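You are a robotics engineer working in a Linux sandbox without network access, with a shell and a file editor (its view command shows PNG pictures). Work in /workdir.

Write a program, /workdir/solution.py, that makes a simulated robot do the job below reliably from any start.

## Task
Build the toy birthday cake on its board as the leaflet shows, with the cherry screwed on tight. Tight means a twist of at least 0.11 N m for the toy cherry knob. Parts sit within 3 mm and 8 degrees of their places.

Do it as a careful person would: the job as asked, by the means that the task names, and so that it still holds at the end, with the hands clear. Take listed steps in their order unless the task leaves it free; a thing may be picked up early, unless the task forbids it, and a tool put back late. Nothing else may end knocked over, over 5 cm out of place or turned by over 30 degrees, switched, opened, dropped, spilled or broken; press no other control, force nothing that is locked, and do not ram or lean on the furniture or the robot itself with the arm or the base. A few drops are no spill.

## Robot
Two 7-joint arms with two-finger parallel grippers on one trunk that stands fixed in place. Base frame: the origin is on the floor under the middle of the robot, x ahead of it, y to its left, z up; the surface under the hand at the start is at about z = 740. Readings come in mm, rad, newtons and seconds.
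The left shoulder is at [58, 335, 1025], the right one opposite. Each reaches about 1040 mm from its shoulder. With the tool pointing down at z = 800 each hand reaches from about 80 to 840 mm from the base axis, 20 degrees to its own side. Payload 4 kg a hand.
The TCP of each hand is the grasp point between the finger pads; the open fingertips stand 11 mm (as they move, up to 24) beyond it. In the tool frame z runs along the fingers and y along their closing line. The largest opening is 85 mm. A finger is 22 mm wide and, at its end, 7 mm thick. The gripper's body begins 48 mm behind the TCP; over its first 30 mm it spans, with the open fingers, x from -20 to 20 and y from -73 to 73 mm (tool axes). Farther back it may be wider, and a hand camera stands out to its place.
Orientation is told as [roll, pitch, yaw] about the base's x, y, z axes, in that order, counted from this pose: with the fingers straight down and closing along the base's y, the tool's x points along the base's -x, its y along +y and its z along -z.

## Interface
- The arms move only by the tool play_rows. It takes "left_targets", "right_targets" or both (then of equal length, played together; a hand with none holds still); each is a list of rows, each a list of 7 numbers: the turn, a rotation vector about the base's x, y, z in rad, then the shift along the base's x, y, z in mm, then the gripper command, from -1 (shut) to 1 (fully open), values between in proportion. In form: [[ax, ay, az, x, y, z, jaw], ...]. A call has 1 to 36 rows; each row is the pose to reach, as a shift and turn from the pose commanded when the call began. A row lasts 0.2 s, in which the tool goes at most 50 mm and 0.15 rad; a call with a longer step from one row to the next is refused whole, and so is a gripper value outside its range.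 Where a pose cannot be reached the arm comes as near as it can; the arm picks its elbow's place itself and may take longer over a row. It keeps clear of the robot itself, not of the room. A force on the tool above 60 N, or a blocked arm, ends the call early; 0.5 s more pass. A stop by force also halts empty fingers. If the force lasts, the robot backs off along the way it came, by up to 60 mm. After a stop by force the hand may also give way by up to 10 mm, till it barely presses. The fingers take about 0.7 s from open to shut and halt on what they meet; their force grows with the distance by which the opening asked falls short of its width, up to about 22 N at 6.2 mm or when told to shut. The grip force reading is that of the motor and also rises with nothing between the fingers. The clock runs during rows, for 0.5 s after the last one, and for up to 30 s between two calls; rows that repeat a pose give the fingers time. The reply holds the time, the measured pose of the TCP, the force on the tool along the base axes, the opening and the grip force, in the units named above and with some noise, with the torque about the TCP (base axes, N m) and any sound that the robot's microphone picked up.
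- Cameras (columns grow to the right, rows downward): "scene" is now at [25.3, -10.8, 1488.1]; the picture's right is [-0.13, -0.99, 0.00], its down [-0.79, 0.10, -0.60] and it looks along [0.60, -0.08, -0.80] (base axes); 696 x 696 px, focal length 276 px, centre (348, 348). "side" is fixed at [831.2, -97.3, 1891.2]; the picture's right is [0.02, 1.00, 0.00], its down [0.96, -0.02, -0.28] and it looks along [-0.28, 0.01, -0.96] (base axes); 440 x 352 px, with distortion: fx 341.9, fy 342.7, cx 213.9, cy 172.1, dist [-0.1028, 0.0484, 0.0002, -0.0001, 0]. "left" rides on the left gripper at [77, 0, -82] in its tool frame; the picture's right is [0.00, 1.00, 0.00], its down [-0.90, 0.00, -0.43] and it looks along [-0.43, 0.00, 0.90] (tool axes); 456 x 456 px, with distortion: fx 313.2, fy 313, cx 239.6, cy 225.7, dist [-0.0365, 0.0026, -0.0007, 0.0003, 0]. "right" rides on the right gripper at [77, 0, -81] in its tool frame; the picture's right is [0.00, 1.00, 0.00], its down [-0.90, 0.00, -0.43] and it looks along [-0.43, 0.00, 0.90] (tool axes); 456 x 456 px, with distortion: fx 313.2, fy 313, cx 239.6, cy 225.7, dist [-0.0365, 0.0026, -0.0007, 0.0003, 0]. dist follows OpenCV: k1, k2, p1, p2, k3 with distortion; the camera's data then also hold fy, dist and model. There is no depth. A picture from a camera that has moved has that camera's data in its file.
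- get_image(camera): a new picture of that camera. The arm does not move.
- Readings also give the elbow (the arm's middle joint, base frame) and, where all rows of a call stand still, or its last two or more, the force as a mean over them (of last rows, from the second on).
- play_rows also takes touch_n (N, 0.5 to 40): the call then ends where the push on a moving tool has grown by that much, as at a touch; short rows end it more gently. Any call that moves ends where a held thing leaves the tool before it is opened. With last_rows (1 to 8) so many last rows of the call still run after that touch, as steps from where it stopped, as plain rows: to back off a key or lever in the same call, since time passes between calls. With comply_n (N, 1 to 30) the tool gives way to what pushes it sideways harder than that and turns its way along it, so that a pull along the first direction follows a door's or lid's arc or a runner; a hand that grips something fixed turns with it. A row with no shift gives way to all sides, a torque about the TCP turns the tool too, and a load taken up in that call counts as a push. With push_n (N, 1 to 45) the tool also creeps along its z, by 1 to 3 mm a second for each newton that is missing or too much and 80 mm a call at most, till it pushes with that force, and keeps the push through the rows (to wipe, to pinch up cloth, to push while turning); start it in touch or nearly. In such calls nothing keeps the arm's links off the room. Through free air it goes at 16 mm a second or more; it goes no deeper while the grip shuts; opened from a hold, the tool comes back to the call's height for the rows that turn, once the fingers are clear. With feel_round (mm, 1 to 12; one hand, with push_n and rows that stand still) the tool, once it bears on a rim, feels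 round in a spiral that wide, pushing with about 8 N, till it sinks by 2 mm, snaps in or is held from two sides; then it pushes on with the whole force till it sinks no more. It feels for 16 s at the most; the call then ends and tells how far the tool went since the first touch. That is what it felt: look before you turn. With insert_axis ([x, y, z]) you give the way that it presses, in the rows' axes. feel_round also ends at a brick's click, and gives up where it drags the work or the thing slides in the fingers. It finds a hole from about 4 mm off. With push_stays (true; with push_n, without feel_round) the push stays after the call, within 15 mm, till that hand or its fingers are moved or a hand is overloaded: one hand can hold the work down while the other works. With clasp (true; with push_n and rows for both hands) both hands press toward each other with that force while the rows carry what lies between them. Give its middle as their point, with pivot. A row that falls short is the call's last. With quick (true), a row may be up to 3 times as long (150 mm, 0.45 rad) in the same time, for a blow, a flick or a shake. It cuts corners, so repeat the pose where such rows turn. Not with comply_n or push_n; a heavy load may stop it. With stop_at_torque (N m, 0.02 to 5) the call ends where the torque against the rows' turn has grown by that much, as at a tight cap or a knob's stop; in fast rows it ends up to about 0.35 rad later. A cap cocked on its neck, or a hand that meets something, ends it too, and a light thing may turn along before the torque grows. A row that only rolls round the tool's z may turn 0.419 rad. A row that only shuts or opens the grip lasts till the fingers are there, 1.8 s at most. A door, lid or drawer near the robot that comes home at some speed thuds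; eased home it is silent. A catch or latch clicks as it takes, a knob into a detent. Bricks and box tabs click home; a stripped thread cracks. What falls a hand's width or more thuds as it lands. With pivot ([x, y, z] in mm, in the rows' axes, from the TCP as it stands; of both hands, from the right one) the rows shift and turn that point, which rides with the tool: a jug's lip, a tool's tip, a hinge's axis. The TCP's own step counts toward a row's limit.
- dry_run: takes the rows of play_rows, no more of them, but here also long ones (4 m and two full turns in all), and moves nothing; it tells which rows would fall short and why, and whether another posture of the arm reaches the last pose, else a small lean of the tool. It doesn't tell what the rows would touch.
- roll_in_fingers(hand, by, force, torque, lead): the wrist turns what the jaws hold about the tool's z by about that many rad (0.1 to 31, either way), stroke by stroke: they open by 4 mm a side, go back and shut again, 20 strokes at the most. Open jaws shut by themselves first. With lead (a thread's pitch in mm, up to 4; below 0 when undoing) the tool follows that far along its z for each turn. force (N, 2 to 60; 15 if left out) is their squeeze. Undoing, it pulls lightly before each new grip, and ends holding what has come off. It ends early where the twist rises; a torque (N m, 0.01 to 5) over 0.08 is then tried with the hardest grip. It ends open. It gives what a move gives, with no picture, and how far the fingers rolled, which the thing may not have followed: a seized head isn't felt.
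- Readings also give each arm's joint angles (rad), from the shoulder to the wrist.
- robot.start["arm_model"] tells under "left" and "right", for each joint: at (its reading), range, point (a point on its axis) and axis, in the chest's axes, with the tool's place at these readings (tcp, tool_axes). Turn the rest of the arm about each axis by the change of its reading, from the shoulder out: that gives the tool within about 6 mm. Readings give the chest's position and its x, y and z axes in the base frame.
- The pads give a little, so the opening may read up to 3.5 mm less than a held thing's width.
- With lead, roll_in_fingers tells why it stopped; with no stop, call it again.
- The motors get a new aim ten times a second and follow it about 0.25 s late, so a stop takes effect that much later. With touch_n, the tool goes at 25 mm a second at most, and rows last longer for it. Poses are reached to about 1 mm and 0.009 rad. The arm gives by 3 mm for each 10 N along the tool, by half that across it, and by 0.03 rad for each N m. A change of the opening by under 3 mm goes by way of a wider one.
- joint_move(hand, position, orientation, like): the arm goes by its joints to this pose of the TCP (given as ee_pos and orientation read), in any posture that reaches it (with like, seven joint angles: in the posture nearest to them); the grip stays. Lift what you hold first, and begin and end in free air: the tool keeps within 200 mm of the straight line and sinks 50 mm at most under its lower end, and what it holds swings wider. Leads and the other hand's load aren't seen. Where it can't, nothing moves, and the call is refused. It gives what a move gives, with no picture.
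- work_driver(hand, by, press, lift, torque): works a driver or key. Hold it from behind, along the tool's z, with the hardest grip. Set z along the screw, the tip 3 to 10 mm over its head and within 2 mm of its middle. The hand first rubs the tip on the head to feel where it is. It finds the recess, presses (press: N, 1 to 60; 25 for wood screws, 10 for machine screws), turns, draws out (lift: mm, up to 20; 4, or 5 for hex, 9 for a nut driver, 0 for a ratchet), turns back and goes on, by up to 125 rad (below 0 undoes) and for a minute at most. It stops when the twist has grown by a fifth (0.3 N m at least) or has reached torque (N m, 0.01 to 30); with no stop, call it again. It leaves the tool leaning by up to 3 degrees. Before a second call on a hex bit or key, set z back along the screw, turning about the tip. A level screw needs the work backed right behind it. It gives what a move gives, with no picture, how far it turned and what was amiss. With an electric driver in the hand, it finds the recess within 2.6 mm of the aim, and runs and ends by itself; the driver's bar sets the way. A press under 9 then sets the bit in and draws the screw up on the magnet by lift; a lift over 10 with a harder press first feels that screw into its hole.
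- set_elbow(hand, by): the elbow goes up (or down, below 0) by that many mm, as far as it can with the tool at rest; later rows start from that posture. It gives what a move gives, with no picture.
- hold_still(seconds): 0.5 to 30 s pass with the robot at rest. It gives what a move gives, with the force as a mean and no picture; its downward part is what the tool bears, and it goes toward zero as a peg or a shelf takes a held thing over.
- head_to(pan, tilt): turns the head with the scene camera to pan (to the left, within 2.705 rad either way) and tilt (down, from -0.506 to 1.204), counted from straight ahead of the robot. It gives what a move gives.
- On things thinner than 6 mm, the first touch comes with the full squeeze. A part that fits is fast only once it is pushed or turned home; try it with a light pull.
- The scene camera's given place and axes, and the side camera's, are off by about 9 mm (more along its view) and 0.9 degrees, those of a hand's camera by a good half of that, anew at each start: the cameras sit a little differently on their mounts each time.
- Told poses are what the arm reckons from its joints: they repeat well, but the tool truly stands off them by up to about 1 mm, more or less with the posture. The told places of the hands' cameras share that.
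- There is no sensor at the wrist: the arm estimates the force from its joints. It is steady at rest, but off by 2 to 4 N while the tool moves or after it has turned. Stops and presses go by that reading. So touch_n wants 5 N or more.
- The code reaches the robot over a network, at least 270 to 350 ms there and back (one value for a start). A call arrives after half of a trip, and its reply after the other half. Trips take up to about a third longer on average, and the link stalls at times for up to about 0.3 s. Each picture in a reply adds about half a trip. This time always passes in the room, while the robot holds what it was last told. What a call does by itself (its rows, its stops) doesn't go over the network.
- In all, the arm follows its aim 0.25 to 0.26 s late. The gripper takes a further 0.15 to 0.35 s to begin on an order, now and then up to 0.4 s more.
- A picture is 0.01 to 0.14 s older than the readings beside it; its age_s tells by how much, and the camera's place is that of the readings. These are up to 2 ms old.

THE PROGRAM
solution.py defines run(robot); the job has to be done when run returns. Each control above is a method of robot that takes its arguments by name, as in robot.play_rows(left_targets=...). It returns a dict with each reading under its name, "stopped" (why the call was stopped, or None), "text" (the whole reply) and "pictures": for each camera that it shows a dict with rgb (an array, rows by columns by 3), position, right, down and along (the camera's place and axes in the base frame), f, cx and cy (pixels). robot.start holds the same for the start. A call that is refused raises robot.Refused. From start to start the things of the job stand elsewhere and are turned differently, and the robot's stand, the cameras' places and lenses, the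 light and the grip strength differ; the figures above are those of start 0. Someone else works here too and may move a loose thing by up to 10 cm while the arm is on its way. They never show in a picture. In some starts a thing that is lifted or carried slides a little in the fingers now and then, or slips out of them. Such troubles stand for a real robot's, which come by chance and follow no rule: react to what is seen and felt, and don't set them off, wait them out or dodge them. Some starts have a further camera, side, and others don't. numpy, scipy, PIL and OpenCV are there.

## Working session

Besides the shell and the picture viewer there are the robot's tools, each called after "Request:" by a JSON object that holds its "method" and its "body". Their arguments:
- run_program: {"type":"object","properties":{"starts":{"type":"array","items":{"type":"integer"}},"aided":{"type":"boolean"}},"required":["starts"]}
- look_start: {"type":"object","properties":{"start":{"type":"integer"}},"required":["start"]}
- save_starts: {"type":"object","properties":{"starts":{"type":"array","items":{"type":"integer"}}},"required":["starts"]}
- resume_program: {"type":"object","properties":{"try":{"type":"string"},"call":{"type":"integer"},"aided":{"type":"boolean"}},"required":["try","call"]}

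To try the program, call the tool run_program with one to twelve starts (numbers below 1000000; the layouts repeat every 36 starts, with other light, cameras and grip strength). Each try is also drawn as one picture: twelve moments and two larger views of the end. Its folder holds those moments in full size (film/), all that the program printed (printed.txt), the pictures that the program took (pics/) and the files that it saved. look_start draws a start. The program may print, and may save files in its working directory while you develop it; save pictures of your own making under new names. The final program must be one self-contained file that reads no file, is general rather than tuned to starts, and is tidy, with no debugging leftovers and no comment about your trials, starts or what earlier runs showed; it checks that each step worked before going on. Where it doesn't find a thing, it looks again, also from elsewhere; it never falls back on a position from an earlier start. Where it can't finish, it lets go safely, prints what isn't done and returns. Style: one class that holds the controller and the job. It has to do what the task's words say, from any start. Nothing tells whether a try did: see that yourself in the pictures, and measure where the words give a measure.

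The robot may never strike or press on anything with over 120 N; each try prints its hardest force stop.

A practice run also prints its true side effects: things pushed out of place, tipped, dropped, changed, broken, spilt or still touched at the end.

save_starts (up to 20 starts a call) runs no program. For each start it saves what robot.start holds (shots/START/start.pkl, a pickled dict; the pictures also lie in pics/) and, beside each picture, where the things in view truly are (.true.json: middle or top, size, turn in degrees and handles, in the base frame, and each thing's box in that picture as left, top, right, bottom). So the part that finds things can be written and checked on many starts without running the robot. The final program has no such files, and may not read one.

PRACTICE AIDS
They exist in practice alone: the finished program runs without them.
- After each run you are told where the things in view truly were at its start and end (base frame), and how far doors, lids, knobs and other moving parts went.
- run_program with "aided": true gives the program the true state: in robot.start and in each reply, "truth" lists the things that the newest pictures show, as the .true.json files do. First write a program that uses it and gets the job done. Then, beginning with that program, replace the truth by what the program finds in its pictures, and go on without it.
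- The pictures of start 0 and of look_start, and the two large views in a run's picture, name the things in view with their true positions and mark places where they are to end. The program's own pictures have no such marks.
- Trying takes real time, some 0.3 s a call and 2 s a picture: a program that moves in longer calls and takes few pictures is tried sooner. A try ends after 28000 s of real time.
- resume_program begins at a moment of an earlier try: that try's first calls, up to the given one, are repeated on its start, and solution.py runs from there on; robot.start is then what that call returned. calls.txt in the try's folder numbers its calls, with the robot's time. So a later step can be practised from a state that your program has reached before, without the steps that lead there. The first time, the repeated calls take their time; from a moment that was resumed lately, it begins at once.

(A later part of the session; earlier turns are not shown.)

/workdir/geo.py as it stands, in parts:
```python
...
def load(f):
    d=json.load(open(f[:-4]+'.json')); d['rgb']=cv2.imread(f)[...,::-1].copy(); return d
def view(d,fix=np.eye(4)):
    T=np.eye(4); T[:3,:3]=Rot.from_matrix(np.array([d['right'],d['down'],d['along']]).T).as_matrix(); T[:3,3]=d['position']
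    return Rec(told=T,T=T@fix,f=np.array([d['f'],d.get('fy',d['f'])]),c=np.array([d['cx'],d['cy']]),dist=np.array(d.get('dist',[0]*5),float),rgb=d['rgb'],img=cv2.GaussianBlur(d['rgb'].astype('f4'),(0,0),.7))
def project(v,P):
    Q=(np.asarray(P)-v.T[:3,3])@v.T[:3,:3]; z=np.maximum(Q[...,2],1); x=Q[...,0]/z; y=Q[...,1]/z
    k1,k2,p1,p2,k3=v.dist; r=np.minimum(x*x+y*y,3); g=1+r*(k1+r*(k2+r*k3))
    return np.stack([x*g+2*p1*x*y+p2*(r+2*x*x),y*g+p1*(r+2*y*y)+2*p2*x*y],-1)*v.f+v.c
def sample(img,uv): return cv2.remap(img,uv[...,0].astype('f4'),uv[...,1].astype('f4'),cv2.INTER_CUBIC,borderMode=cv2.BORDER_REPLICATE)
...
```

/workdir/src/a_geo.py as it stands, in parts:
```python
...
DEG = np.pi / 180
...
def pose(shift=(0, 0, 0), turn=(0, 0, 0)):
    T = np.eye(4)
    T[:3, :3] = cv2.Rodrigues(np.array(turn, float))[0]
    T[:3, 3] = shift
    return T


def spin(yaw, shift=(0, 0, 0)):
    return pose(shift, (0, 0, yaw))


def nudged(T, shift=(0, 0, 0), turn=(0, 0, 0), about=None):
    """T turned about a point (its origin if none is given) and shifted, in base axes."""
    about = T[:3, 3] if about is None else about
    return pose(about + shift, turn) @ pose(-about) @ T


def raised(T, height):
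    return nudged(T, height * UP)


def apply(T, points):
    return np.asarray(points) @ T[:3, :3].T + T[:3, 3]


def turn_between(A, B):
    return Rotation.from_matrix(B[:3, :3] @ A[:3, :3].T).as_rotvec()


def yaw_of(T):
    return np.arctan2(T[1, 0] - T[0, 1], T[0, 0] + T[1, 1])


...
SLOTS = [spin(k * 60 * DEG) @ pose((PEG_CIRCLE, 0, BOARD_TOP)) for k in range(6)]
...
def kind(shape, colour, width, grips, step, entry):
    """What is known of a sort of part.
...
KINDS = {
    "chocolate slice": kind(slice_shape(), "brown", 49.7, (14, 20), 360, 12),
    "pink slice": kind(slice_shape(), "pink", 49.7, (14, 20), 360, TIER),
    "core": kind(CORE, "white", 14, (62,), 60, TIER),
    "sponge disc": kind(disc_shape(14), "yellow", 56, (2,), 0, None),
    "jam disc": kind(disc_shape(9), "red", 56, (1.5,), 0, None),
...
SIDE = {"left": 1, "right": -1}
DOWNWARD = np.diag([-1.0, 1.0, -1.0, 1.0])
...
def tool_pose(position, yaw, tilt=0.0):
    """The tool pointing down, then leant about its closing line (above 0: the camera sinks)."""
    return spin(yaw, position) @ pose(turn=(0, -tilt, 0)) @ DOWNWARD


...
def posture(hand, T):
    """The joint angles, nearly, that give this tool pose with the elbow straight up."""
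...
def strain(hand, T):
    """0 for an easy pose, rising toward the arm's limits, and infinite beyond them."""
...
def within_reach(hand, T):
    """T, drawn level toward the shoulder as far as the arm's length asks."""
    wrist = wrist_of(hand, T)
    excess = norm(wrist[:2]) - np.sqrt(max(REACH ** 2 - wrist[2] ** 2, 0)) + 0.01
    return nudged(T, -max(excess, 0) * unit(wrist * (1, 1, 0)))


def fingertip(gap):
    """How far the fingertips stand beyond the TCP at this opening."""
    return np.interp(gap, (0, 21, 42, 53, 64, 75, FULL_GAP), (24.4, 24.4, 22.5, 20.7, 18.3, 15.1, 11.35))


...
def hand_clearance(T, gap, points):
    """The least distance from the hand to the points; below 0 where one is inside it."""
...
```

View /workdir/v/a.png

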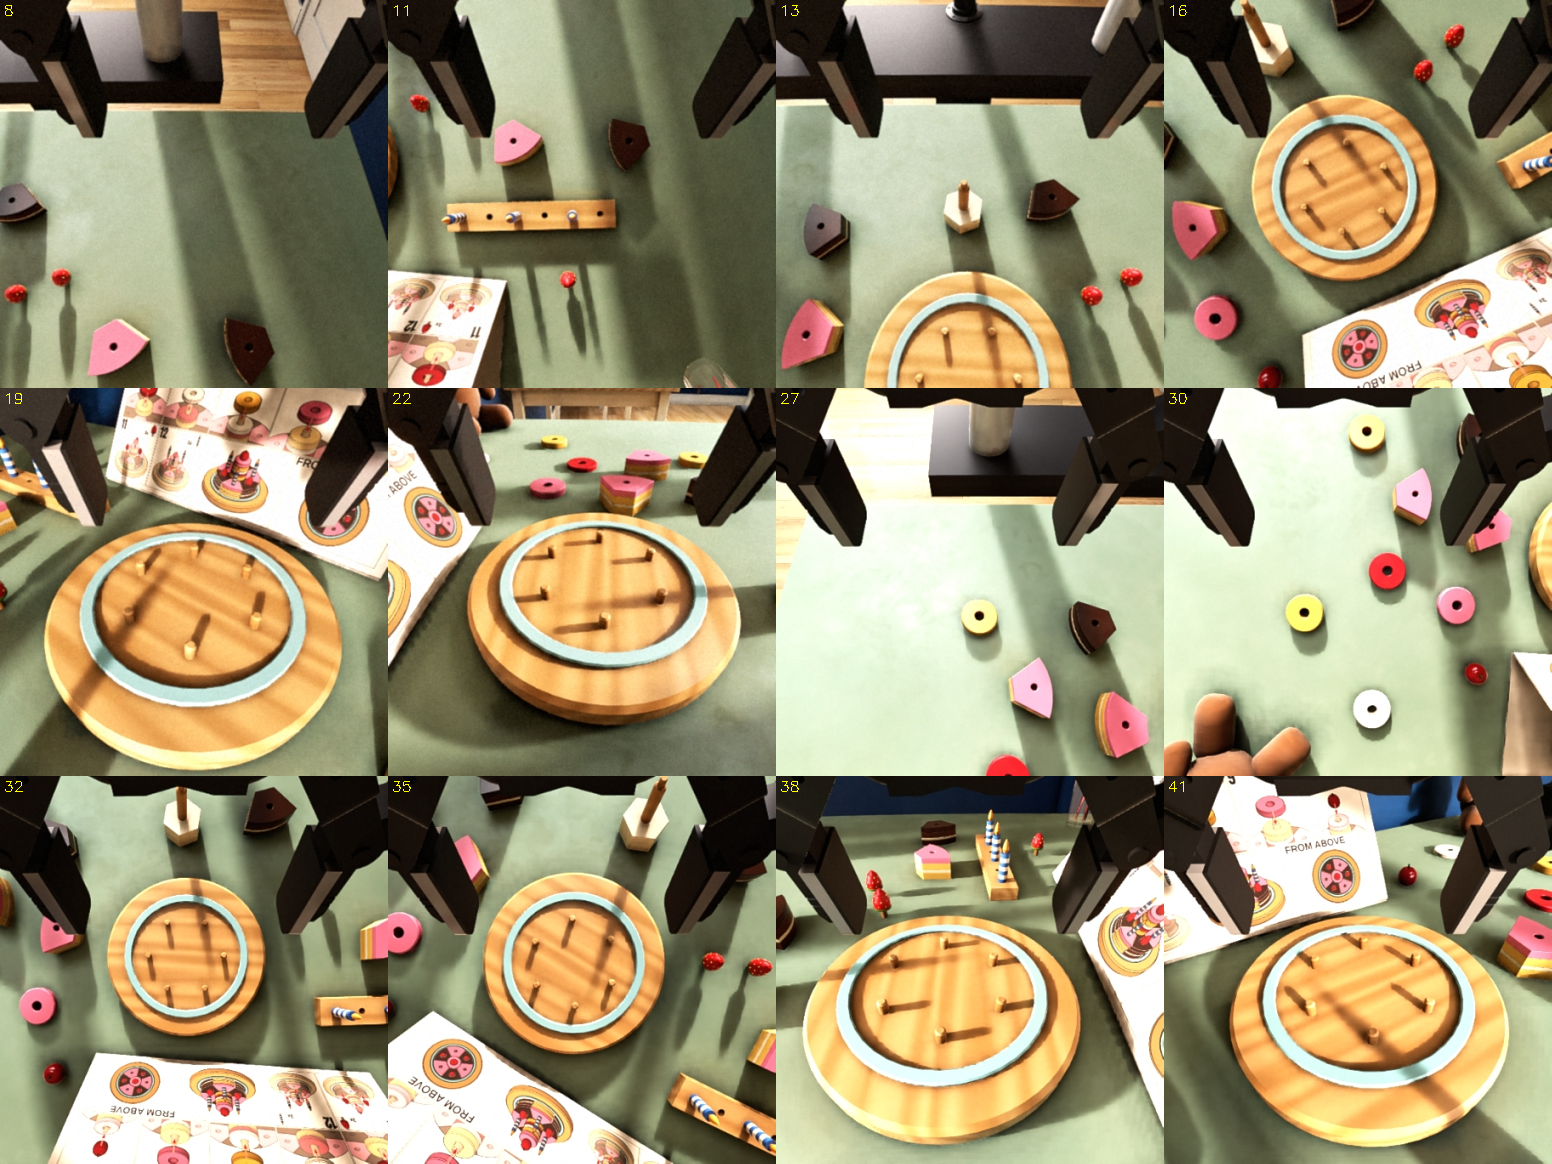

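View /workdir/start0/pics/000_scene.png

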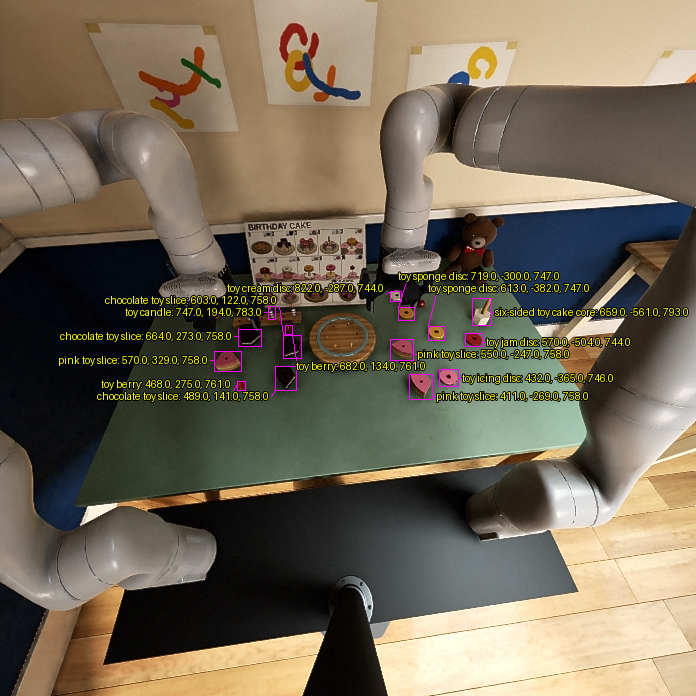

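```bash
cd /workdir && cat > t.py <<'E'
import cv2,numpy as np,json
from geo import *
def rect(s,x0,ys,ts):
    v=view(load(f'shots/{s}/pics/000_scene.png'))
    Y,T=np.meshgrid(ys,ts)
    P=np.stack([x0+T*.5,Y,740+T*.866],-1)
    return sample(v.rgb,project(v,P))
ys=np.arange(450,-450,-2.);ts=np.arange(330,-20,-2.)
r=rect(0,805,ys,ts); tm=cv2.cvtColor(r[25:160,160:335],cv2.COLOR_RGB2GRAY)
out=[]
for s in range(36):
    best=max(((cv2.minMaxLoc(cv2.matchTemplate(cv2.cvtColor(rect(s,x0,ys,ts),cv2.COLOR_RGB2GRAY),tm,cv2.TM_CCOEFF_NORMED))[1::2],x0) for x0 in range(740,920,10)))
    (sc,(u,w)),x0=best
    im=rect(s,x0,ys[u]+15-np.arange(0,390,1.3),ts[w]-25-np.arange(0,260,1.3)).copy()
    cv2.putText(im,f'{s} {sc:.2f}',(2,12),0,.45,(0,0,255),1); out.append(im)
cv2.imwrite('v/a.png',np.vstack([np.hstack(out[i:i+6]) for i in range(0,36,6)])[...,::-1])
E
python3 t.py
```

```text
(no output)
```

View /workdir/v/a.png

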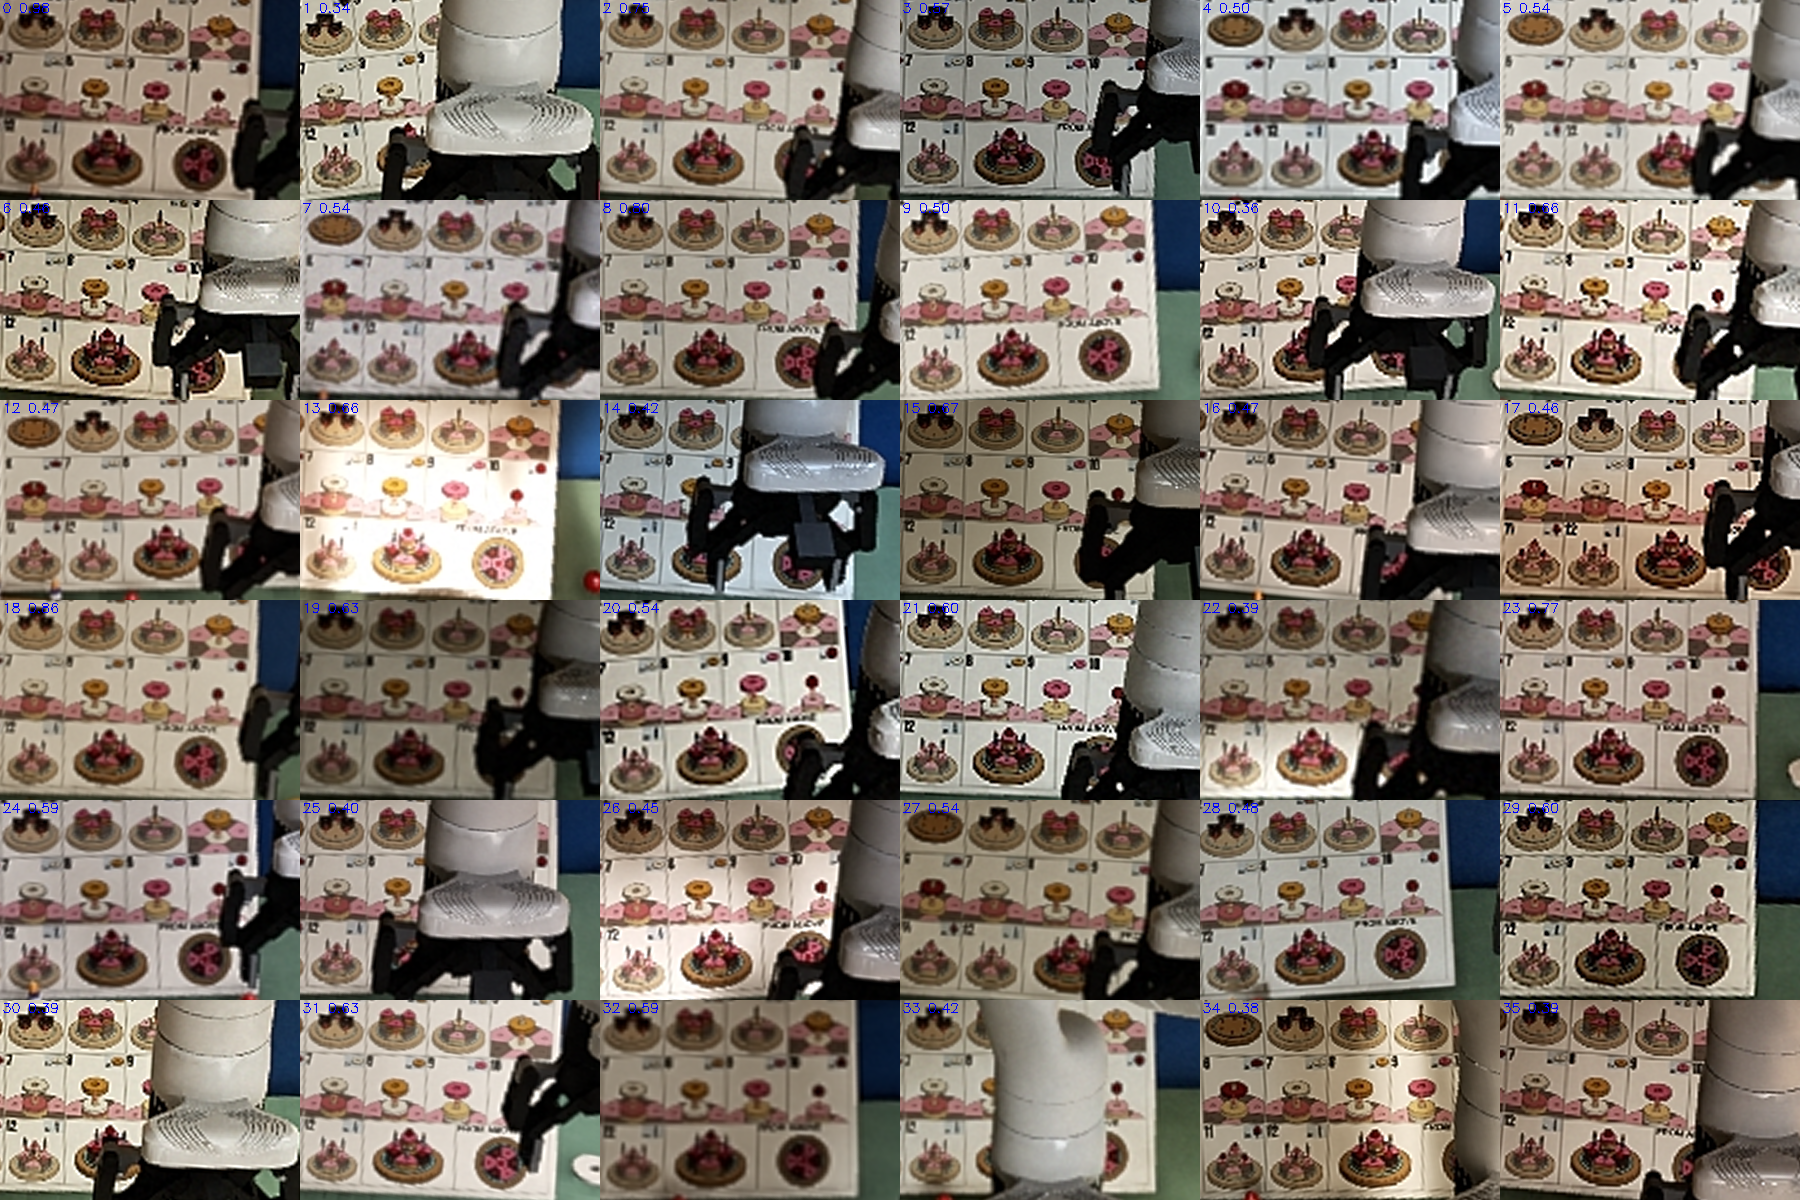

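```bash
cd /workdir && tail -n +81 ba4.py; cp v/fix0.pkl v/fix0.bak; time python3 ba4.py 0 2>&1 | tail -22 | cut -c1-200; cp v/fix0.bak v/fix0.pkl
```

```text
for k,(f,d,fx) in kinds.items(): print(k,{k:round(float(v),2) for k,v in vars(d).items()},np.median(st[k]).round(2),len(st[k]))
print(' '.join(o.k+str(((o.p-o.p0)/[1,1,1,DEG])[[0,1]].round(1)) for o in objs)); print('pert',np.std([v.pert for v in views.values()],0)/[1,1,1,DEG,DEG,DEG])
if not FREEF: pickle.dump(fix,open('v/fix0.pkl','wb'))
left [ 1.52 -3.62 -8.85] [-0.37  0.01 -0.22] 0.9999999999136717
right [ 3.05 -0.75  6.81] [0.51 0.49 0.44] 1.0000000003600755
pink {'ri': 26.68, 'ro': 76.35, 'g': 0.85, 'h': 36.0, 'hr': 5.0} 0.17 45
choc {'ri': 27.16, 'ro': 76.75, 'g': 1.22, 'h': 36.0, 'hr': 5.0} 0.24 42
core {'a': 25.09, 'h': 35.91, 'pr': 6.9, 'ph': 94.13, 'pc': 2.0, 'sr': 3.89, 'sh': 105.98, 'sc': 1.36} 0.19 10
board {'r': 114.91, 'h': 30.24, 'c': 3.9, 'ri': 77.55, 'ro': 87.24, 'rh': 32.84, 'rh2': 33.8, 'pr': 3.92, 'ph': 41.81, 'pc': 1.5, 'pd': 53.01} 0.27 19
pads {'w': 11.0, 'y': 42.81, 't': 6.66, 'z': 11.35, 'l': 34.0, 'c': 4.61} 0.11 57
berry {'pr': 3.89, 'r0': 10.97, 'z0': 15.72, 'r1': 11.4, 'r2': 10.21, 'r3': 7.33, 'r4': 4.75, 'h': 42.31} 0.35 24
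cherry {'r0': 10.0, 'r1': 13.06, 'r2': 14.9, 'r3': 13.63, 'r4': 9.93, 'h': 24.49} 0.22 11
candle {'r': 6.46, 'z0': 20.06, 'z1': 62.07, 'fr': 4.56, 'fz': 67.63, 'h': 80.86} 0.32 19
d9 {'r': 27.99, 'h': 9.0, 'c': 1.5, 'hr': 7.89} 0.23 21
d12 {'r': 27.75, 'h': 12.0, 'c': 1.5, 'hr': 7.82} 0.27 15
d14 {'r': 28.08, 'h': 14.0, 'c': 1.5, 'hr': 7.91} 0.23 28
pads64 {'w': 11.0, 'y': 32.25, 't': 6.67, 'z': 18.32, 'l': 34.0, 'c': 4.47} 0.07 2
pads42 {'w': 11.0, 'y': 21.22, 't': 6.65, 'z': 22.56, 'l': 34.0, 'c': 4.53} 0.09 2
pads21 {'w': 11.0, 'y': 10.69, 't': 6.63, 'z': 24.41, 'l': 34.0, 'c': 4.36} 0.11 2
choc[-0.2 -1.2] pink[-0.2 -1.4] choc[-2.7  1.4] pink[ 0.1 -0.6] choc[-0.9 -1.1] pink[0.2 0.7] d14[ 0.1 -0.7] d9[ 0.3 -0.2] d9[ 0.6 -0.9] d14[-0.1 -0.1] d12[-0.8 -0.3] berry[-0.3  0.1] berry[-1.1  0.5]
pert [0.17636542 0.15096444 0.11440128 0.01515322 0.01568242 0.0062514 ]
real	0m7.945s
user	0m7.757s
sys	0m0.265s
```

```bash
cd /workdir && cat >> ba4.py <<'E'
print([(o.k,*[round(float(x),2) for x in o.p[:2]],round(float(o.p[3]),3)) for o in objs])
E
python3 ba4.py 0 | tail -1; cp v/fix0.bak v/fix0.pkl
cat > t.py <<'E'
import pickle,numpy as np,cv2
for s in range(36):
    p=pickle.load(open(f'shots/{s}/start.pkl','rb'))['pictures']['scene']
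    xs,ys=np.arange(450,800,2.),np.arange(-300,300,2.)
    X,Y=np.meshgrid(xs,ys,indexing='ij'); P=np.stack([X,Y,X*0+770],-1)-p['position']
    d=P@p['along']; im=cv2.remap(p['rgb'],(P@p['right']/d*p['f']+p['cx']).astype('f4'),(P@p['down']/d*p['f']+p['cy']).astype('f4'),1).astype('f4')
    m=(np.log((im[...,0]+8)/(im[...,2]+8))>.55).astype('f4'); rr=np.hypot(*np.mgrid[-70:71,-70:71])*2
    k=(1.*(rr<74)+((rr>90)&(rr<112))-((rr>120)&(rr<140))-2.*((rr>78)&(rr<87))).astype('f4'); c=cv2.filter2D(m,-1,k,borderType=0); i,j=np.unravel_index(c.argmax(),c.shape)
    print(s,xs[i],ys[j],'L',round(np.hypot(xs[i]-60,ys[j]-330)),'R',round(np.hypot(xs[i]-60,ys[j]+330)),end=' | ')
E
python3 t.py
```

```text
[('choc', 487.77, 142.04, 1.983), ('pink', 409.91, -268.09, 1.936), ('choc', 663.76, 273.86, -0.214), ('pink', 548.14, -246.14, 2.496), ('choc', 602.71, 123.31, 1.321), ('pink', 567.75, 329.39, -2.994), ('d14', 613.07, -382.74, 0.061), ('d9', 570.35, -504.21, 0.011), ('d9', 822.56, -287.93, -0.02), ('d14', 718.9, -300.08, -0.05), ('d12', 431.22, -365.32, -0.045), ('berry', 467.71, 275.11, -0.086), ('berry', 680.93, 134.53, -0.016), ('candle', 746.26, 194.47, -0.103), ('candle', 745.43, 274.56, 0.038), ('cherry', 758.45, -368.46, 0.035), ('core', 658.93, -560.97, 0.524), ('board', 619.49, -50.1, 0.525)]
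0 620.0 -68.0 L 687 R 618 | 1 662.0 4.0 L 685 R 688 | 2 624.0 -40.0 L 675 R 634 | 3 594.0 56.0 L 600 R 659 | 4 634.0 54.0 L 637 R 691 | 5 614.0 -54.0 L 674 R 619 | 6 638.0 50.0 L 642 R 692 | 7 630.0 -104.0 L 716 R 613 | 8 630.0 38.0 L 640 R 678 | 9 622.0 -106.0 L 711 R 605 | 10 616.0 -52.0 L 675 R 622 | 11 626.0 -52.0 L 683 R 631 | 12 622.0 -46.0 L 676 R 630 | 13 688.0 10.0 L 705 R 714 | 14 618.0 -72.0 L 688 R 615 | 15 650.0 58.0 L 650 R 706 | 16 612.0 -70.0 L 682 R 610 | 17 610.0 -40.0 L 663 R 622 | 18 642.0 -104.0 L 726 R 624 | 19 628.0 -38.0 L 677 R 639 | 20 656.0 16.0 L 674 R 689 | 21 636.0 -40.0 L 685 R 645 | 22 626.0 -78.0 L 698 R 620 | 23 674.0 -70.0 L 733 R 667 | 24 656.0 -66.0 L 716 R 652 | 25 602.0 -56.0 L 665 R 607 | 26 658.0 -52.0 L 710 R 659 | 27 618.0 -96.0 L 702 R 605 | 28 592.0 152.0 L 561 R 718 | 29 610.0 -132.0 L 718 R 585 | 30 638.0 -64.0 L 700 R 636 | 31 636.0 -154.0 L 752 R 602 | 32 632.0 -88.0 L 708 R 621 | 33 664.0 -8.0 L 692 R 684 | 34 624.0 148.0 L 593 R 739 | 35 674.0 8.0 L 693 R 701 | 
```

```bash
cd /workdir && cat > exp1.py <<'E'
def grasp_pose(P, kind, height, yaw, tilt):
    T = tool_pose((0,0,0), yaw, tilt)
    point = apply(P, (0, 0, height + 6.4*(np.cos(tilt)+abs(np.sin(tilt))) + 4.6))
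    return nudged(T, point - apply(T, (0, 0, fingertip(kind.width) - 11)))

def run(robot):
    log=open('log.txt','w')
    S=Record(r=robot.start,jaw={'left':1.,'right':1.})
    def tool(h):
        T=np.eye(4); T[:3,:3]=Rotation.from_euler('xyz',S.r[h+'_orientation']).as_matrix(); T[:3,3]=S.r[h+'_ee_pos']; return T@DOWNWARD
    def show(h,tag,T=None):
        l=S.r
        print(tag,l['clock'],'err',None if T is None else ((tool(h)-T)[:3,3].round(1).tolist(),(turn_between(T,tool(h))/DEG).round(1).tolist()),'F',l[h+'_ft_force'],'T',l[h+'_ft_torque'],'gap',l[h+'_finger_gap'],l[h+'_finger_force'],l['stopped'] or '',file=log,flush=True)
        for x in l['text'].split('\n'):
            if not x.startswith(('left_','right_','clock','chest','head','left joints','right joints')): print('    >>',x,file=log)
    def jm(h,T):
        S.r=robot.joint_move(hand=h,position=T[:3,3].tolist(),orientation=Rotation.from_matrix((T@DOWNWARD)[:3,:3]).as_euler('xyz').tolist(),like=posture(h,T).tolist()); show(h,'jm',T)
    def go(h,T,step=30,gap=None,hold=0,tag='go',**kw):
        if gap is not None: S.jaw[h]=float(np.clip(gap/42.6-1,-1,1))
        A=tool(h); d=np.r_[turn_between(A,T),(T-A)[:3,3]]; n=int(max(1,np.ceil(norm(d[3:])/step),np.ceil(norm(d[:3])/.13)))
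        rows=[[*(d*k/n).tolist(),S.jaw[h]] for k in list(range(1,n+1))+[n]*hold]
        S.r=robot.play_rows(**{h+'_targets':rows},**kw); show(h,tag,T)
    park=lambda h:tool_pose((330,SIDE[h]*450,1050),np.pi)
    for h in SIDE: jm(h,park(h))
    B=spin(.525,(619.5,-50.1,740))
    up=lambda z:B@pose((0,0,30+z))
    jobs=[('chocolate slice',487.77,142.04,1.983,B@SLOTS[0]),('chocolate slice',663.76,273.86,-.214,B@SLOTS[2]),('chocolate slice',602.71,123.31,1.321,B@SLOTS[4]),
      ('pink slice',409.91,-268.09,1.936,B@SLOTS[1]),('pink slice',548.14,-246.14,2.496,B@SLOTS[3]),('pink slice',567.75,329.39,-2.994,B@SLOTS[5]),
      ('core',658.93,-560.97,.524,up(0)),('sponge disc',613.07,-382.74,0,up(36)),('jam disc',570.35,-504.21,0,up(50)),('cream disc',822.56,-287.93,0,up(59)),('sponge disc',718.9,-300.08,0,up(68)),('icing disc',431.22,-365.32,0,up(82)),
      ('cherry',758.45,-368.46,0,up(94)),('berry',467.71,275.11,0,raised(B@SLOTS[2],22)),('berry',680.93,134.53,0,raised(B@SLOTS[0],22)),('candle',746.26,194.47,0,raised(B@SLOTS[1],22)),('candle',745.43,274.56,0,raised(B@SLOTS[3],22))]
    parts=[Record(name=n,kind=KINDS[n],pose=spin(a,(x,y,746 if n=='candle' else 740)),goal=G) for n,x,y,a,G in jobs]
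    last=None
    for p in parts:
        k=p.kind; cloud=np.concatenate([apply(q.pose,q.kind.cloud) for q in parts if q is not p])
        h='left' if p.pose[1,3]>0 else 'right'; best=(np.inf,)
        for tilt in ([0] if p.name=='cherry' else np.arange(-30,31,7.5)*DEG):
            def choose(P,gap,ys):
                return min(((strain(h,T)+strain(h,raised(T,60))+max(0,10-hand_clearance(T,gap,cloud))**2/10,y,T) for y in ys for T in [grasp_pose(P,k,k.grips[0]+(3 if 'sponge' in p.name else 0),y,tilt)]),key=lambda c:c[0])
            for rel in ([-np.pi/2,np.pi/2] if 'slice' in p.name else np.arange(4)*15*DEG if p.name=='core' else [0]):
                ys=rel+np.arange(0,6.28,k.step or 15*DEG)
                a=choose(p.pose,k.width+20,ys+yaw_of(p.pose)); b=choose(p.goal,k.width+6,ys+yaw_of(p.goal))
                c=a[0]+b[0]+abs(tilt)
                if c<best[0]: best=(c,a[2],b[2],tilt,a[1],b[1])
        print('=====',p.name,h,np.round([best[0],*best[3:]],2),file=log)
        if len(best)==1: continue
        if last and last!=h: jm(last,park(last))
        last=h; _,A,G=best[:3]; high=lambda T:within_reach(h,raised(T,1000-T[2,3]))
        jm(h,high(A)); go(h,raised(A,60),gap=k.width+20); robot.get_image(camera=h)
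        go(h,raised(A,10),15); go(h,A,5,hold=1); go(h,tool(h),gap=k.width-10,tag='shut'); go(h,raised(A,60),15,tag='lift'); go(h,high(A))
        jm(h,high(G)); entry=k.entry or (876-p.goal[2,3])
        go(h,raised(G,60 if entry<50 else entry+15)); go(h,raised(G,entry+8),15); go(h,raised(G,entry+8),hold=1,tag='hover'); robot.get_image(camera=h)
        go(h,raised(G,-3),4,tag='touch',touch_n=6); S.r=robot.hold_still(seconds=.5); show(h,'still',G); robot.get_image(camera=h)
        if p.name=='cherry':
            for i in range(8):
                S.r=robot.roll_in_fingers(hand=h,by=6.28,lead=2,torque=.15); show(h,'roll',G); robot.get_image(camera=h)
                if 'twist' in S.r['text'] or S.r['stopped']: break
        go(h,tool(h),gap=k.width+7,tag='open'); go(h,raised(G,60),15); robot.get_image(camera=h); go(h,high(G))
    jm(last,park(last))
E
cat src/a_geo.py exp1.py > solution.py
```

```text
(no output)
```

Request:
{"method": "run_program", "body": {"starts": [0]}}

```text
start 0: the program ran to its end; ended at 629 s after 327 calls; force stops 0; side effects: none; picture: runs/006_start0/film.png
truly, at the start (base frame, mm): chocolate toy slice middle [489.0, 141.0, 758.0], turned 114.0 degrees; pink toy slice middle [411.0, -269.0, 758.0], turned 111.0 degrees; chocolate toy slice middle [664.0, 273.0, 758.0], turned -12.0 degrees; pink toy slice middle [550.0, -247.0, 758.0], turned 143.0 degrees; chocolate toy slice middle [603.0, 122.0, 758.0], turned 75.0 degrees; pink toy slice middle [570.0, 329.0, 758.0], turned -172.0 degrees; six-sided toy cake core middle [659.0, -561.0, 793.0], turned -180.0 degrees; toy sponge disc middle [613.0, -382.0, 747.0], turned -70.0 degrees; toy jam disc middle [570.0, -504.0, 744.0], turned 135.0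 degrees; toy cream disc middle [822.0, -287.0, 744.0], turned 179.0 degrees; toy sponge disc middle [719.0, -300.0, 747.0], turned 15.0 degrees; toy icing disc middle [432.0, -365.0, 746.0], turned -148.0 degrees; toy berry middle [682.0, 134.0, 761.0], turned 109.0 degrees; toy candle middle [746.0, 274.0, 783.0], turned -89.0 degrees; toy berry middle [468.0, 275.0, 761.0], turned 0.0 degrees; toy candle middle [747.0, 194.0, 783.0], turned -89.0 degrees
truly, at the end (base frame, mm): chocolate toy slice middle [664.0, -24.0, 788.0], turned 29.0 degrees; pink toy slice middle [620.0, 1.0, 788.0], turned 90.0 degrees; chocolate toy slice middle [575.0, -24.0, 788.0], turned 150.0 degrees; pink toy slice middle [576.0, -76.0, 788.0], turned -150.0 degrees; chocolate toy slice middle [620.0, -101.0, 788.0], turned -90.0 degrees; pink toy slice middle [570.0, 329.0, 758.0], turned -172.0 degrees; six-sided toy cake core middle [627.0, -79.0, 838.0], turned -149.0 degrees; toy sponge disc middle [624.0, -72.0, 833.0], turned -70.0 degrees; toy jam disc middle [628.0, -81.0, 839.0], turned 174.0 degrees; toy cream disc middle [630.0, -88.0, 844.0], turned 49.0 degrees; toy sponge disc middle [616.0, 11.0, 813.0], turned 46.0 degrees; toy icing disc middle [619.0, 8.0, 826.0], turned -105.0 degrees; toy berry middle [665.0, -23.0, 813.0], turned -149.0 degrees; toy candle middle [574.0, -77.0, 829.0], turned 0.0 degrees; toy berry middle [574.0, -24.0, 813.0], turned 119.0 degrees; toy candle middle [596.0, 134.0, 747.0], turned -169.0 degrees
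```

```bash
cd /workdir && grep -E '^(=====|touch|still|roll|shut|    >>)' runs/006_start0/log.txt | cut -c1-230 | sed 's/np.float64//g' | head -120
```

```text
===== chocolate slice left [ 0.13 -0.13  3.55  2.1 ]
shut 25.8 err ([0.3, -0.3, 0.5], [0.0, 0.0, 0.0]) F [0.8, -4.0, 1.7] T [0.43, 0.95, 0.37] gap 50.0 22.0 
touch 42.0 err ([-0.1, -1.3, 14.6], [-0.1, -0.2, -0.0]) F [-2.8, -1.8, 0.5] T [0.08, -0.18, 0.01] gap 50.0 21.1 stopped in row 5 (left hand): the force on the tool changed by as much as was asked; the commanded pose now lies on th
    >> stopped in row 5 (left hand): the force on the tool changed by as much as was asked; the commanded pose now lies on the row's line, as far along as the tool got
still 43.3 err ([0.3, -0.8, 12.2], [-0.3, 0.3, -0.1]) F [-2.3, -3.0, -0.7] T [0.04, -0.15, -0.08] gap 50.0 21.1 
===== chocolate slice left [ 0.52 -0.52 -1.78  1.05]
shut 64.3 err ([0.0, -0.1, 0.5], [0.0, 0.0, 0.0]) F [-1.6, 1.0, 0.5] T [-0.01, -0.15, -0.25] gap 50.0 19.9 
touch 87.6 err ([2.0, 0.0, 3.6], [-0.2, -0.4, 0.1]) F [1.2, 1.7, 3.9] T [-0.19, -0.1, 0.16] gap 50.0 20.1 
still 89.0 err ([2.0, 0.0, 0.6], [-0.2, -0.4, 0.1]) F [1.6, 1.7, 4.7] T [-0.17, -0.09, 0.14] gap 50.0 19.7 
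===== chocolate slice left [0.16 0.13 2.89 0.  ]
shut 109.4 err ([0.1, 0.0, 0.4], [-0.1, -0.0, 0.0]) F [0.3, 1.9, -0.9] T [-0.38, 0.37, -0.15] gap 50.0 21.7 
touch 128.8 err ([-0.0, 0.7, 15.3], [0.1, -0.0, 0.2]) F [0.1, 0.5, 0.8] T [0.0, -0.05, -0.07] gap 50.0 21.5 stopped in row 5 (left hand): the force on the tool changed by as much as was asked; the commanded pose now lies on the ro
    >> stopped in row 5 (left hand): the force on the tool changed by as much as was asked; the commanded pose now lies on the row's line, as far along as the tool got
still 130.1 err ([-0.2, 0.6, 12.4], [0.2, -0.2, 0.2]) F [2.2, 1.0, 0.3] T [0.13, -0.06, -0.13] gap 50.0 21.3 
===== pink slice right [0.17 0.   3.51 3.14]
shut 153.3 err ([0.1, -0.1, -0.8], [0.2, 0.5, 0.0]) F [3.1, -0.4, 5.2] T [0.21, 0.62, 0.01] gap 50.0 19.7 
touch 169.8 err ([0.7, -0.8, 13.5], [0.0, -0.1, 0.2]) F [0.6, -0.8, 0.0] T [0.0, 0.01, 0.02] gap 50.0 19.3 stopped in row 11 (right hand): the force on the tool changed by as much as was asked; the commanded pose now lies on the r
    >> stopped in row 11 (right hand): the force on the tool changed by as much as was asked; the commanded pose now lies on the row's line, as far along as the tool got
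still 171.1 err ([0.7, -0.7, 10.6], [0.0, -0.1, 0.2]) F [0.3, -1.2, -0.2] T [-0.01, -0.02, 0.01] gap 50.0 19.6 
===== pink slice right [ 0.    0.    0.93 -4.19]
shut 191.1 err ([-0.3, -0.3, 1.1], [-0.0, -0.1, 0.5]) F [-0.4, 0.6, -0.9] T [-0.29, -0.12, 0.1] gap 50.0 19.7 
touch 207.0 err ([1.3, 0.6, 3.7], [0.2, -0.2, -0.1]) F [2.1, 1.1, 1.4] T [-0.1, -0.05, 0.02] gap 50.0 19.3 stopped in row 12 (right hand): the force on the tool changed by as much as was asked; the commanded pose now lies on the r
    >> stopped in row 12 (right hand): the force on the tool changed by as much as was asked; the commanded pose now lies on the row's line, as far along as the tool got
still 208.4 err ([1.2, 0.7, 0.7], [0.2, -0.2, -0.1]) F [1.9, 1.4, 1.0] T [-0.11, -0.1, 0.04] gap 50.0 19.5 
===== pink slice left [inf]
===== core right [0.   0.   0.52 1.57]
shut 224.8 err ([0.1, 0.0, -0.6], [0.0, 0.0, 0.0]) F [-1.7, 0.3, -0.2] T [0.0, -0.06, -0.16] gap 14.0 18.8 
touch 237.7 err ([1.1, 0.3, 42.7], [0.2, -0.0, -0.3]) F [0.4, -0.3, -0.2] T [-0.01, 0.19, 0.05] gap 13.6 19.2 stopped in row 4 (right hand): the force on the tool changed by as much as was asked; the commanded pose now lies on the
    >> stopped in row 4 (right hand): the force on the tool changed by as much as was asked; the commanded pose now lies on the row's line, as far along as the tool got
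still 239.1 err ([1.2, 0.3, 39.6], [0.2, -0.0, -0.3]) F [0.4, -0.3, 0.2] T [0.03, 0.15, 0.05] gap 13.6 18.6 
===== sponge disc right [0.   0.   0.52 1.05]
shut 255.4 err ([0.0, 1.0, -0.4], [0.5, -0.0, 0.0]) F [0.8, -2.5, -1.4] T [0.29, 0.11, 0.05] gap 54.8 21.8 
touch 269.7 err ([0.3, 0.6, 38.9], [0.4, 0.1, 0.0]) F [2.4, -1.4, 0.6] T [0.32, 0.29, -0.11] gap 54.8 21.2 stopped in row 14 (right hand): the force on the tool changed by as much as was asked; the commanded pose now lies on the r
    >> stopped in row 14 (right hand): the force on the tool changed by as much as was asked; the commanded pose now lies on the row's line, as far along as the tool got
still 271.1 err ([0.3, 0.2, 36.3], [-0.1, 0.2, 0.1]) F [3.4, -0.6, -0.3] T [0.25, 0.47, -0.16] gap 54.8 20.5 
===== jam disc right [0.   0.   0.26 1.05]
shut 287.0 err ([0.0, 0.0, -0.1], [0.0, 0.0, 0.0]) F [1.2, -1.2, -3.3] T [0.28, 0.12, 0.07] gap 56.0 20.3 
touch 301.1 err ([-0.2, 0.2, 38.9], [0.1, 0.2, 0.3]) F [0.7, -0.6, -0.4] T [0.22, 0.19, 0.01] gap 55.5 18.9 stopped in row 10 (right hand): the force on the tool changed by as much as was asked; the commanded pose now lies on the 
    >> stopped in row 10 (right hand): the force on the tool changed by as much as was asked; the commanded pose now lies on the row's line, as far along as the tool got
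still 302.5 err ([-0.2, 0.5, 35.9], [0.2, 0.3, 0.3]) F [0.7, -0.5, -1.0] T [0.23, 0.18, 0.03] gap 55.5 19.8 
===== cream disc right [ 0.27 -0.26  3.14  1.83]
shut 324.4 err ([0.1, 0.3, -0.1], [-0.3, 0.0, 0.0]) F [0.4, -1.8, 0.4] T [0.41, 0.01, 0.13] gap 56.0 20.3 
touch 341.4 err ([0.3, 0.2, 38.3], [-0.1, -0.0, 0.1]) F [-1.0, -1.1, 1.7] T [0.03, -0.23, -0.16] gap 56.0 20.5 stopped in row 8 (right hand): the force on the tool changed by as much as was asked; the commanded pose now lies on th
    >> stopped in row 8 (right hand): the force on the tool changed by as much as was asked; the commanded pose now lies on the row's line, as far along as the tool got
still 342.8 err ([0.3, 0.3, 35.3], [-0.0, -0.0, 0.1]) F [-1.0, -1.4, 1.5] T [0.12, -0.19, -0.18] gap 56.0 20.5 
===== sponge disc right [0.   0.   0.79 1.05]
shut 358.8 err ([0.1, 0.0, 0.1], [-0.1, -0.1, -0.0]) F [-2.8, -1.3, -0.7] T [0.25, -0.31, -0.19] gap 56.0 19.4 
touch 372.5 err ([0.7, 0.5, 18.2], [0.2, 0.1, -0.3]) F [0.2, 2.0, 1.5] T [-0.01, 0.11, -0.02] gap 56.0 20.2 stopped in row 11 (right hand): the force on the tool changed by as much as was asked; the commanded pose now lies on the 
    >> stopped in row 11 (right hand): the force on the tool changed by as much as was asked; the commanded pose now lies on the row's line, as far along as the tool got
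still 373.9 err ([0.7, 0.3, 15.3], [0.1, 0.2, -0.3]) F [0.0, 1.7, 0.7] T [-0.1, 0.06, -0.04] gap 56.0 19.2 
===== icing disc right [ 0.13 -0.13  1.05  1.57]
shut 390.5 err ([0.2, 0.8, -0.8], [-0.5, 0.0, 0.1]) F [-1.5, 0.5, -0.3] T [-0.12, 0.05, 0.08] gap 56.0 20.4 
touch 405.8 err ([-0.3, 0.9, 1.8], [-0.3, -0.2, -0.2]) F [-1.0, 0.0, 3.0] T [0.07, -0.12, 0.14] gap 55.2 18.1 
still 407.1 err ([-0.2, 1.0, -1.3], [-0.2, -0.2, -0.2]) F [-0.5, 0.1, 2.9] T [0.08, -0.09, 0.12] gap 55.2 18.3 
===== cherry right [0.56 0.   1.05 1.05]
shut 423.7 err ([0.0, 0.0, 0.2], [0.0, 0.0, 0.0]) F [0.2, -1.2, -0.7] T [0.27, -0.06, -0.07] gap 30.0 18.7 
touch 436.6 err ([-0.8, -0.4, -0.3], [-0.1, 0.1, 0.0]) F [0.0, -1.1, -1.1] T [0.27, -0.01, -0.08] gap 28.8 21.2 
still 438.0 err ([-0.7, -0.1, -2.8], [-0.1, -0.1, 0.0]) F [0.0, -0.9, -0.8] T [0.24, -0.02, -0.09] gap 28.8 21.1 
roll 455.2 err ([-1.9, 1.2, -1.7], [0.2, 0.9, -179.9]) F [2.4, -2.6, 1.3] T [0.46, 0.25, 0.06] gap 0.0 17.5 the grip shut on nothing
    >> fingers rolled: 0.0
    >> strokes: 0
    >> stopped: the grip shut on nothing
    >> right hand out of reach, approached as far as the arm can: row 25 (row 25: joint 7 at its end (1 is at the shoulder); short by 3.0 mm and 0.122 rad)
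    >> right hand out of reach, approached as far as the arm can: row 1 (row 1: joint 7 at its end (1 is at the shoulder); short by 25.0 mm and 0.052 rad)
===== berry left [0.   0.   0.52 2.62]
shut 488.8 err ([-0.1, 0.0, -0.1], [-0.0, -0.0, 0.5]) F [0.2, -0.1, 1.0] T [0.02, 0.18, 0.06] gap 22.4 18.9 
touch 508.3 err ([0.0, 0.1, 3.2], [-0.1, -0.2, -0.1]) F [-0.4, -0.6, 3.8] T [0.24, 0.2, 0.04] gap 22.4 19.6 
still 509.7 err ([0.1, 0.1, 0.1], [-0.1, -0.2, -0.1]) F [-0.2, -0.5, 3.4] T [0.21, 0.2, 0.03] gap 22.4 19.3 
===== berry left [ 0.13 -0.13  0.79  2.36]
shut 530.5 err ([0.1, 0.0, 0.4], [0.0, 0.0, 0.0]) F [-0.6, 0.8, -0.3] T [-0.03, -0.47, 0.07] gap 22.4 19.1 
touch 548.3 err ([0.1, 0.2, 3.0], [-0.0, -0.4, 0.3]) F [-0.8, 1.2, 4.0] T [0.03, -0.08, 0.23] gap 21.6 18.9 
still 549.7 err ([0.1, 0.2, 0.0], [-0.0, -0.4, 0.3]) F [-0.9, 1.1, 3.8] T [0.04, -0.11, 0.24] gap 21.6 18.6 
===== candle left [ 0.13 -0.13  2.36  1.57]
shut 565.5 err ([0.0, 0.1, 0.3], [0.1, 0.0, -0.5]) F [-1.8, 0.1, 0.5] T [0.02, -0.23, 0.15] gap 12.4 17.0 
touch 578.1 err ([0.6, 2.1, 18.5], [0.4, -0.1, -0.1]) F [-0.6, 1.1, 0.4] T [-0.09, 0.04, 0.04] gap 12.4 16.4 stopped in row 3 (left hand): the force on the tool changed by as much as was asked; the commanded pose now lies on the r
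    >> stopped in row 3 (left hand): the force on the tool changed by as much as was asked; the commanded pose now lies on the row's line, as far along as the tool got
still 579.5 err ([0.7, 2.2, 15.6], [0.4, -0.1, -0.1]) F [-1.1, 1.0, -0.2] T [-0.11, -0.03, 0.04] gap 12.4 16.3 
    >> heard: thud
===== candle left [ 0.13 -0.13  2.09 -2.62]
shut 596.7 err ([0.1, 0.0, -0.7], [0.0, 0.5, 0.1]) F [-0.6, -0.1, -0.3] T [0.06, -0.02, 0.13] gap 12.8 20.3 
touch 615.3 err ([0.4, 0.0, 2.4], [0.0, -0.0, 0.0]) F [-2.0, 0.1, 3.2] T [0.04, -0.07, 0.15] gap 12.8 19.8 
still 616.6 err ([0.4, -0.1, -0.6], [0.0, -0.0, 0.0]) F [-1.7, 0.3, 3.2] T [0.0, -0.03, 0.16] gap 12.8 20.5 
```

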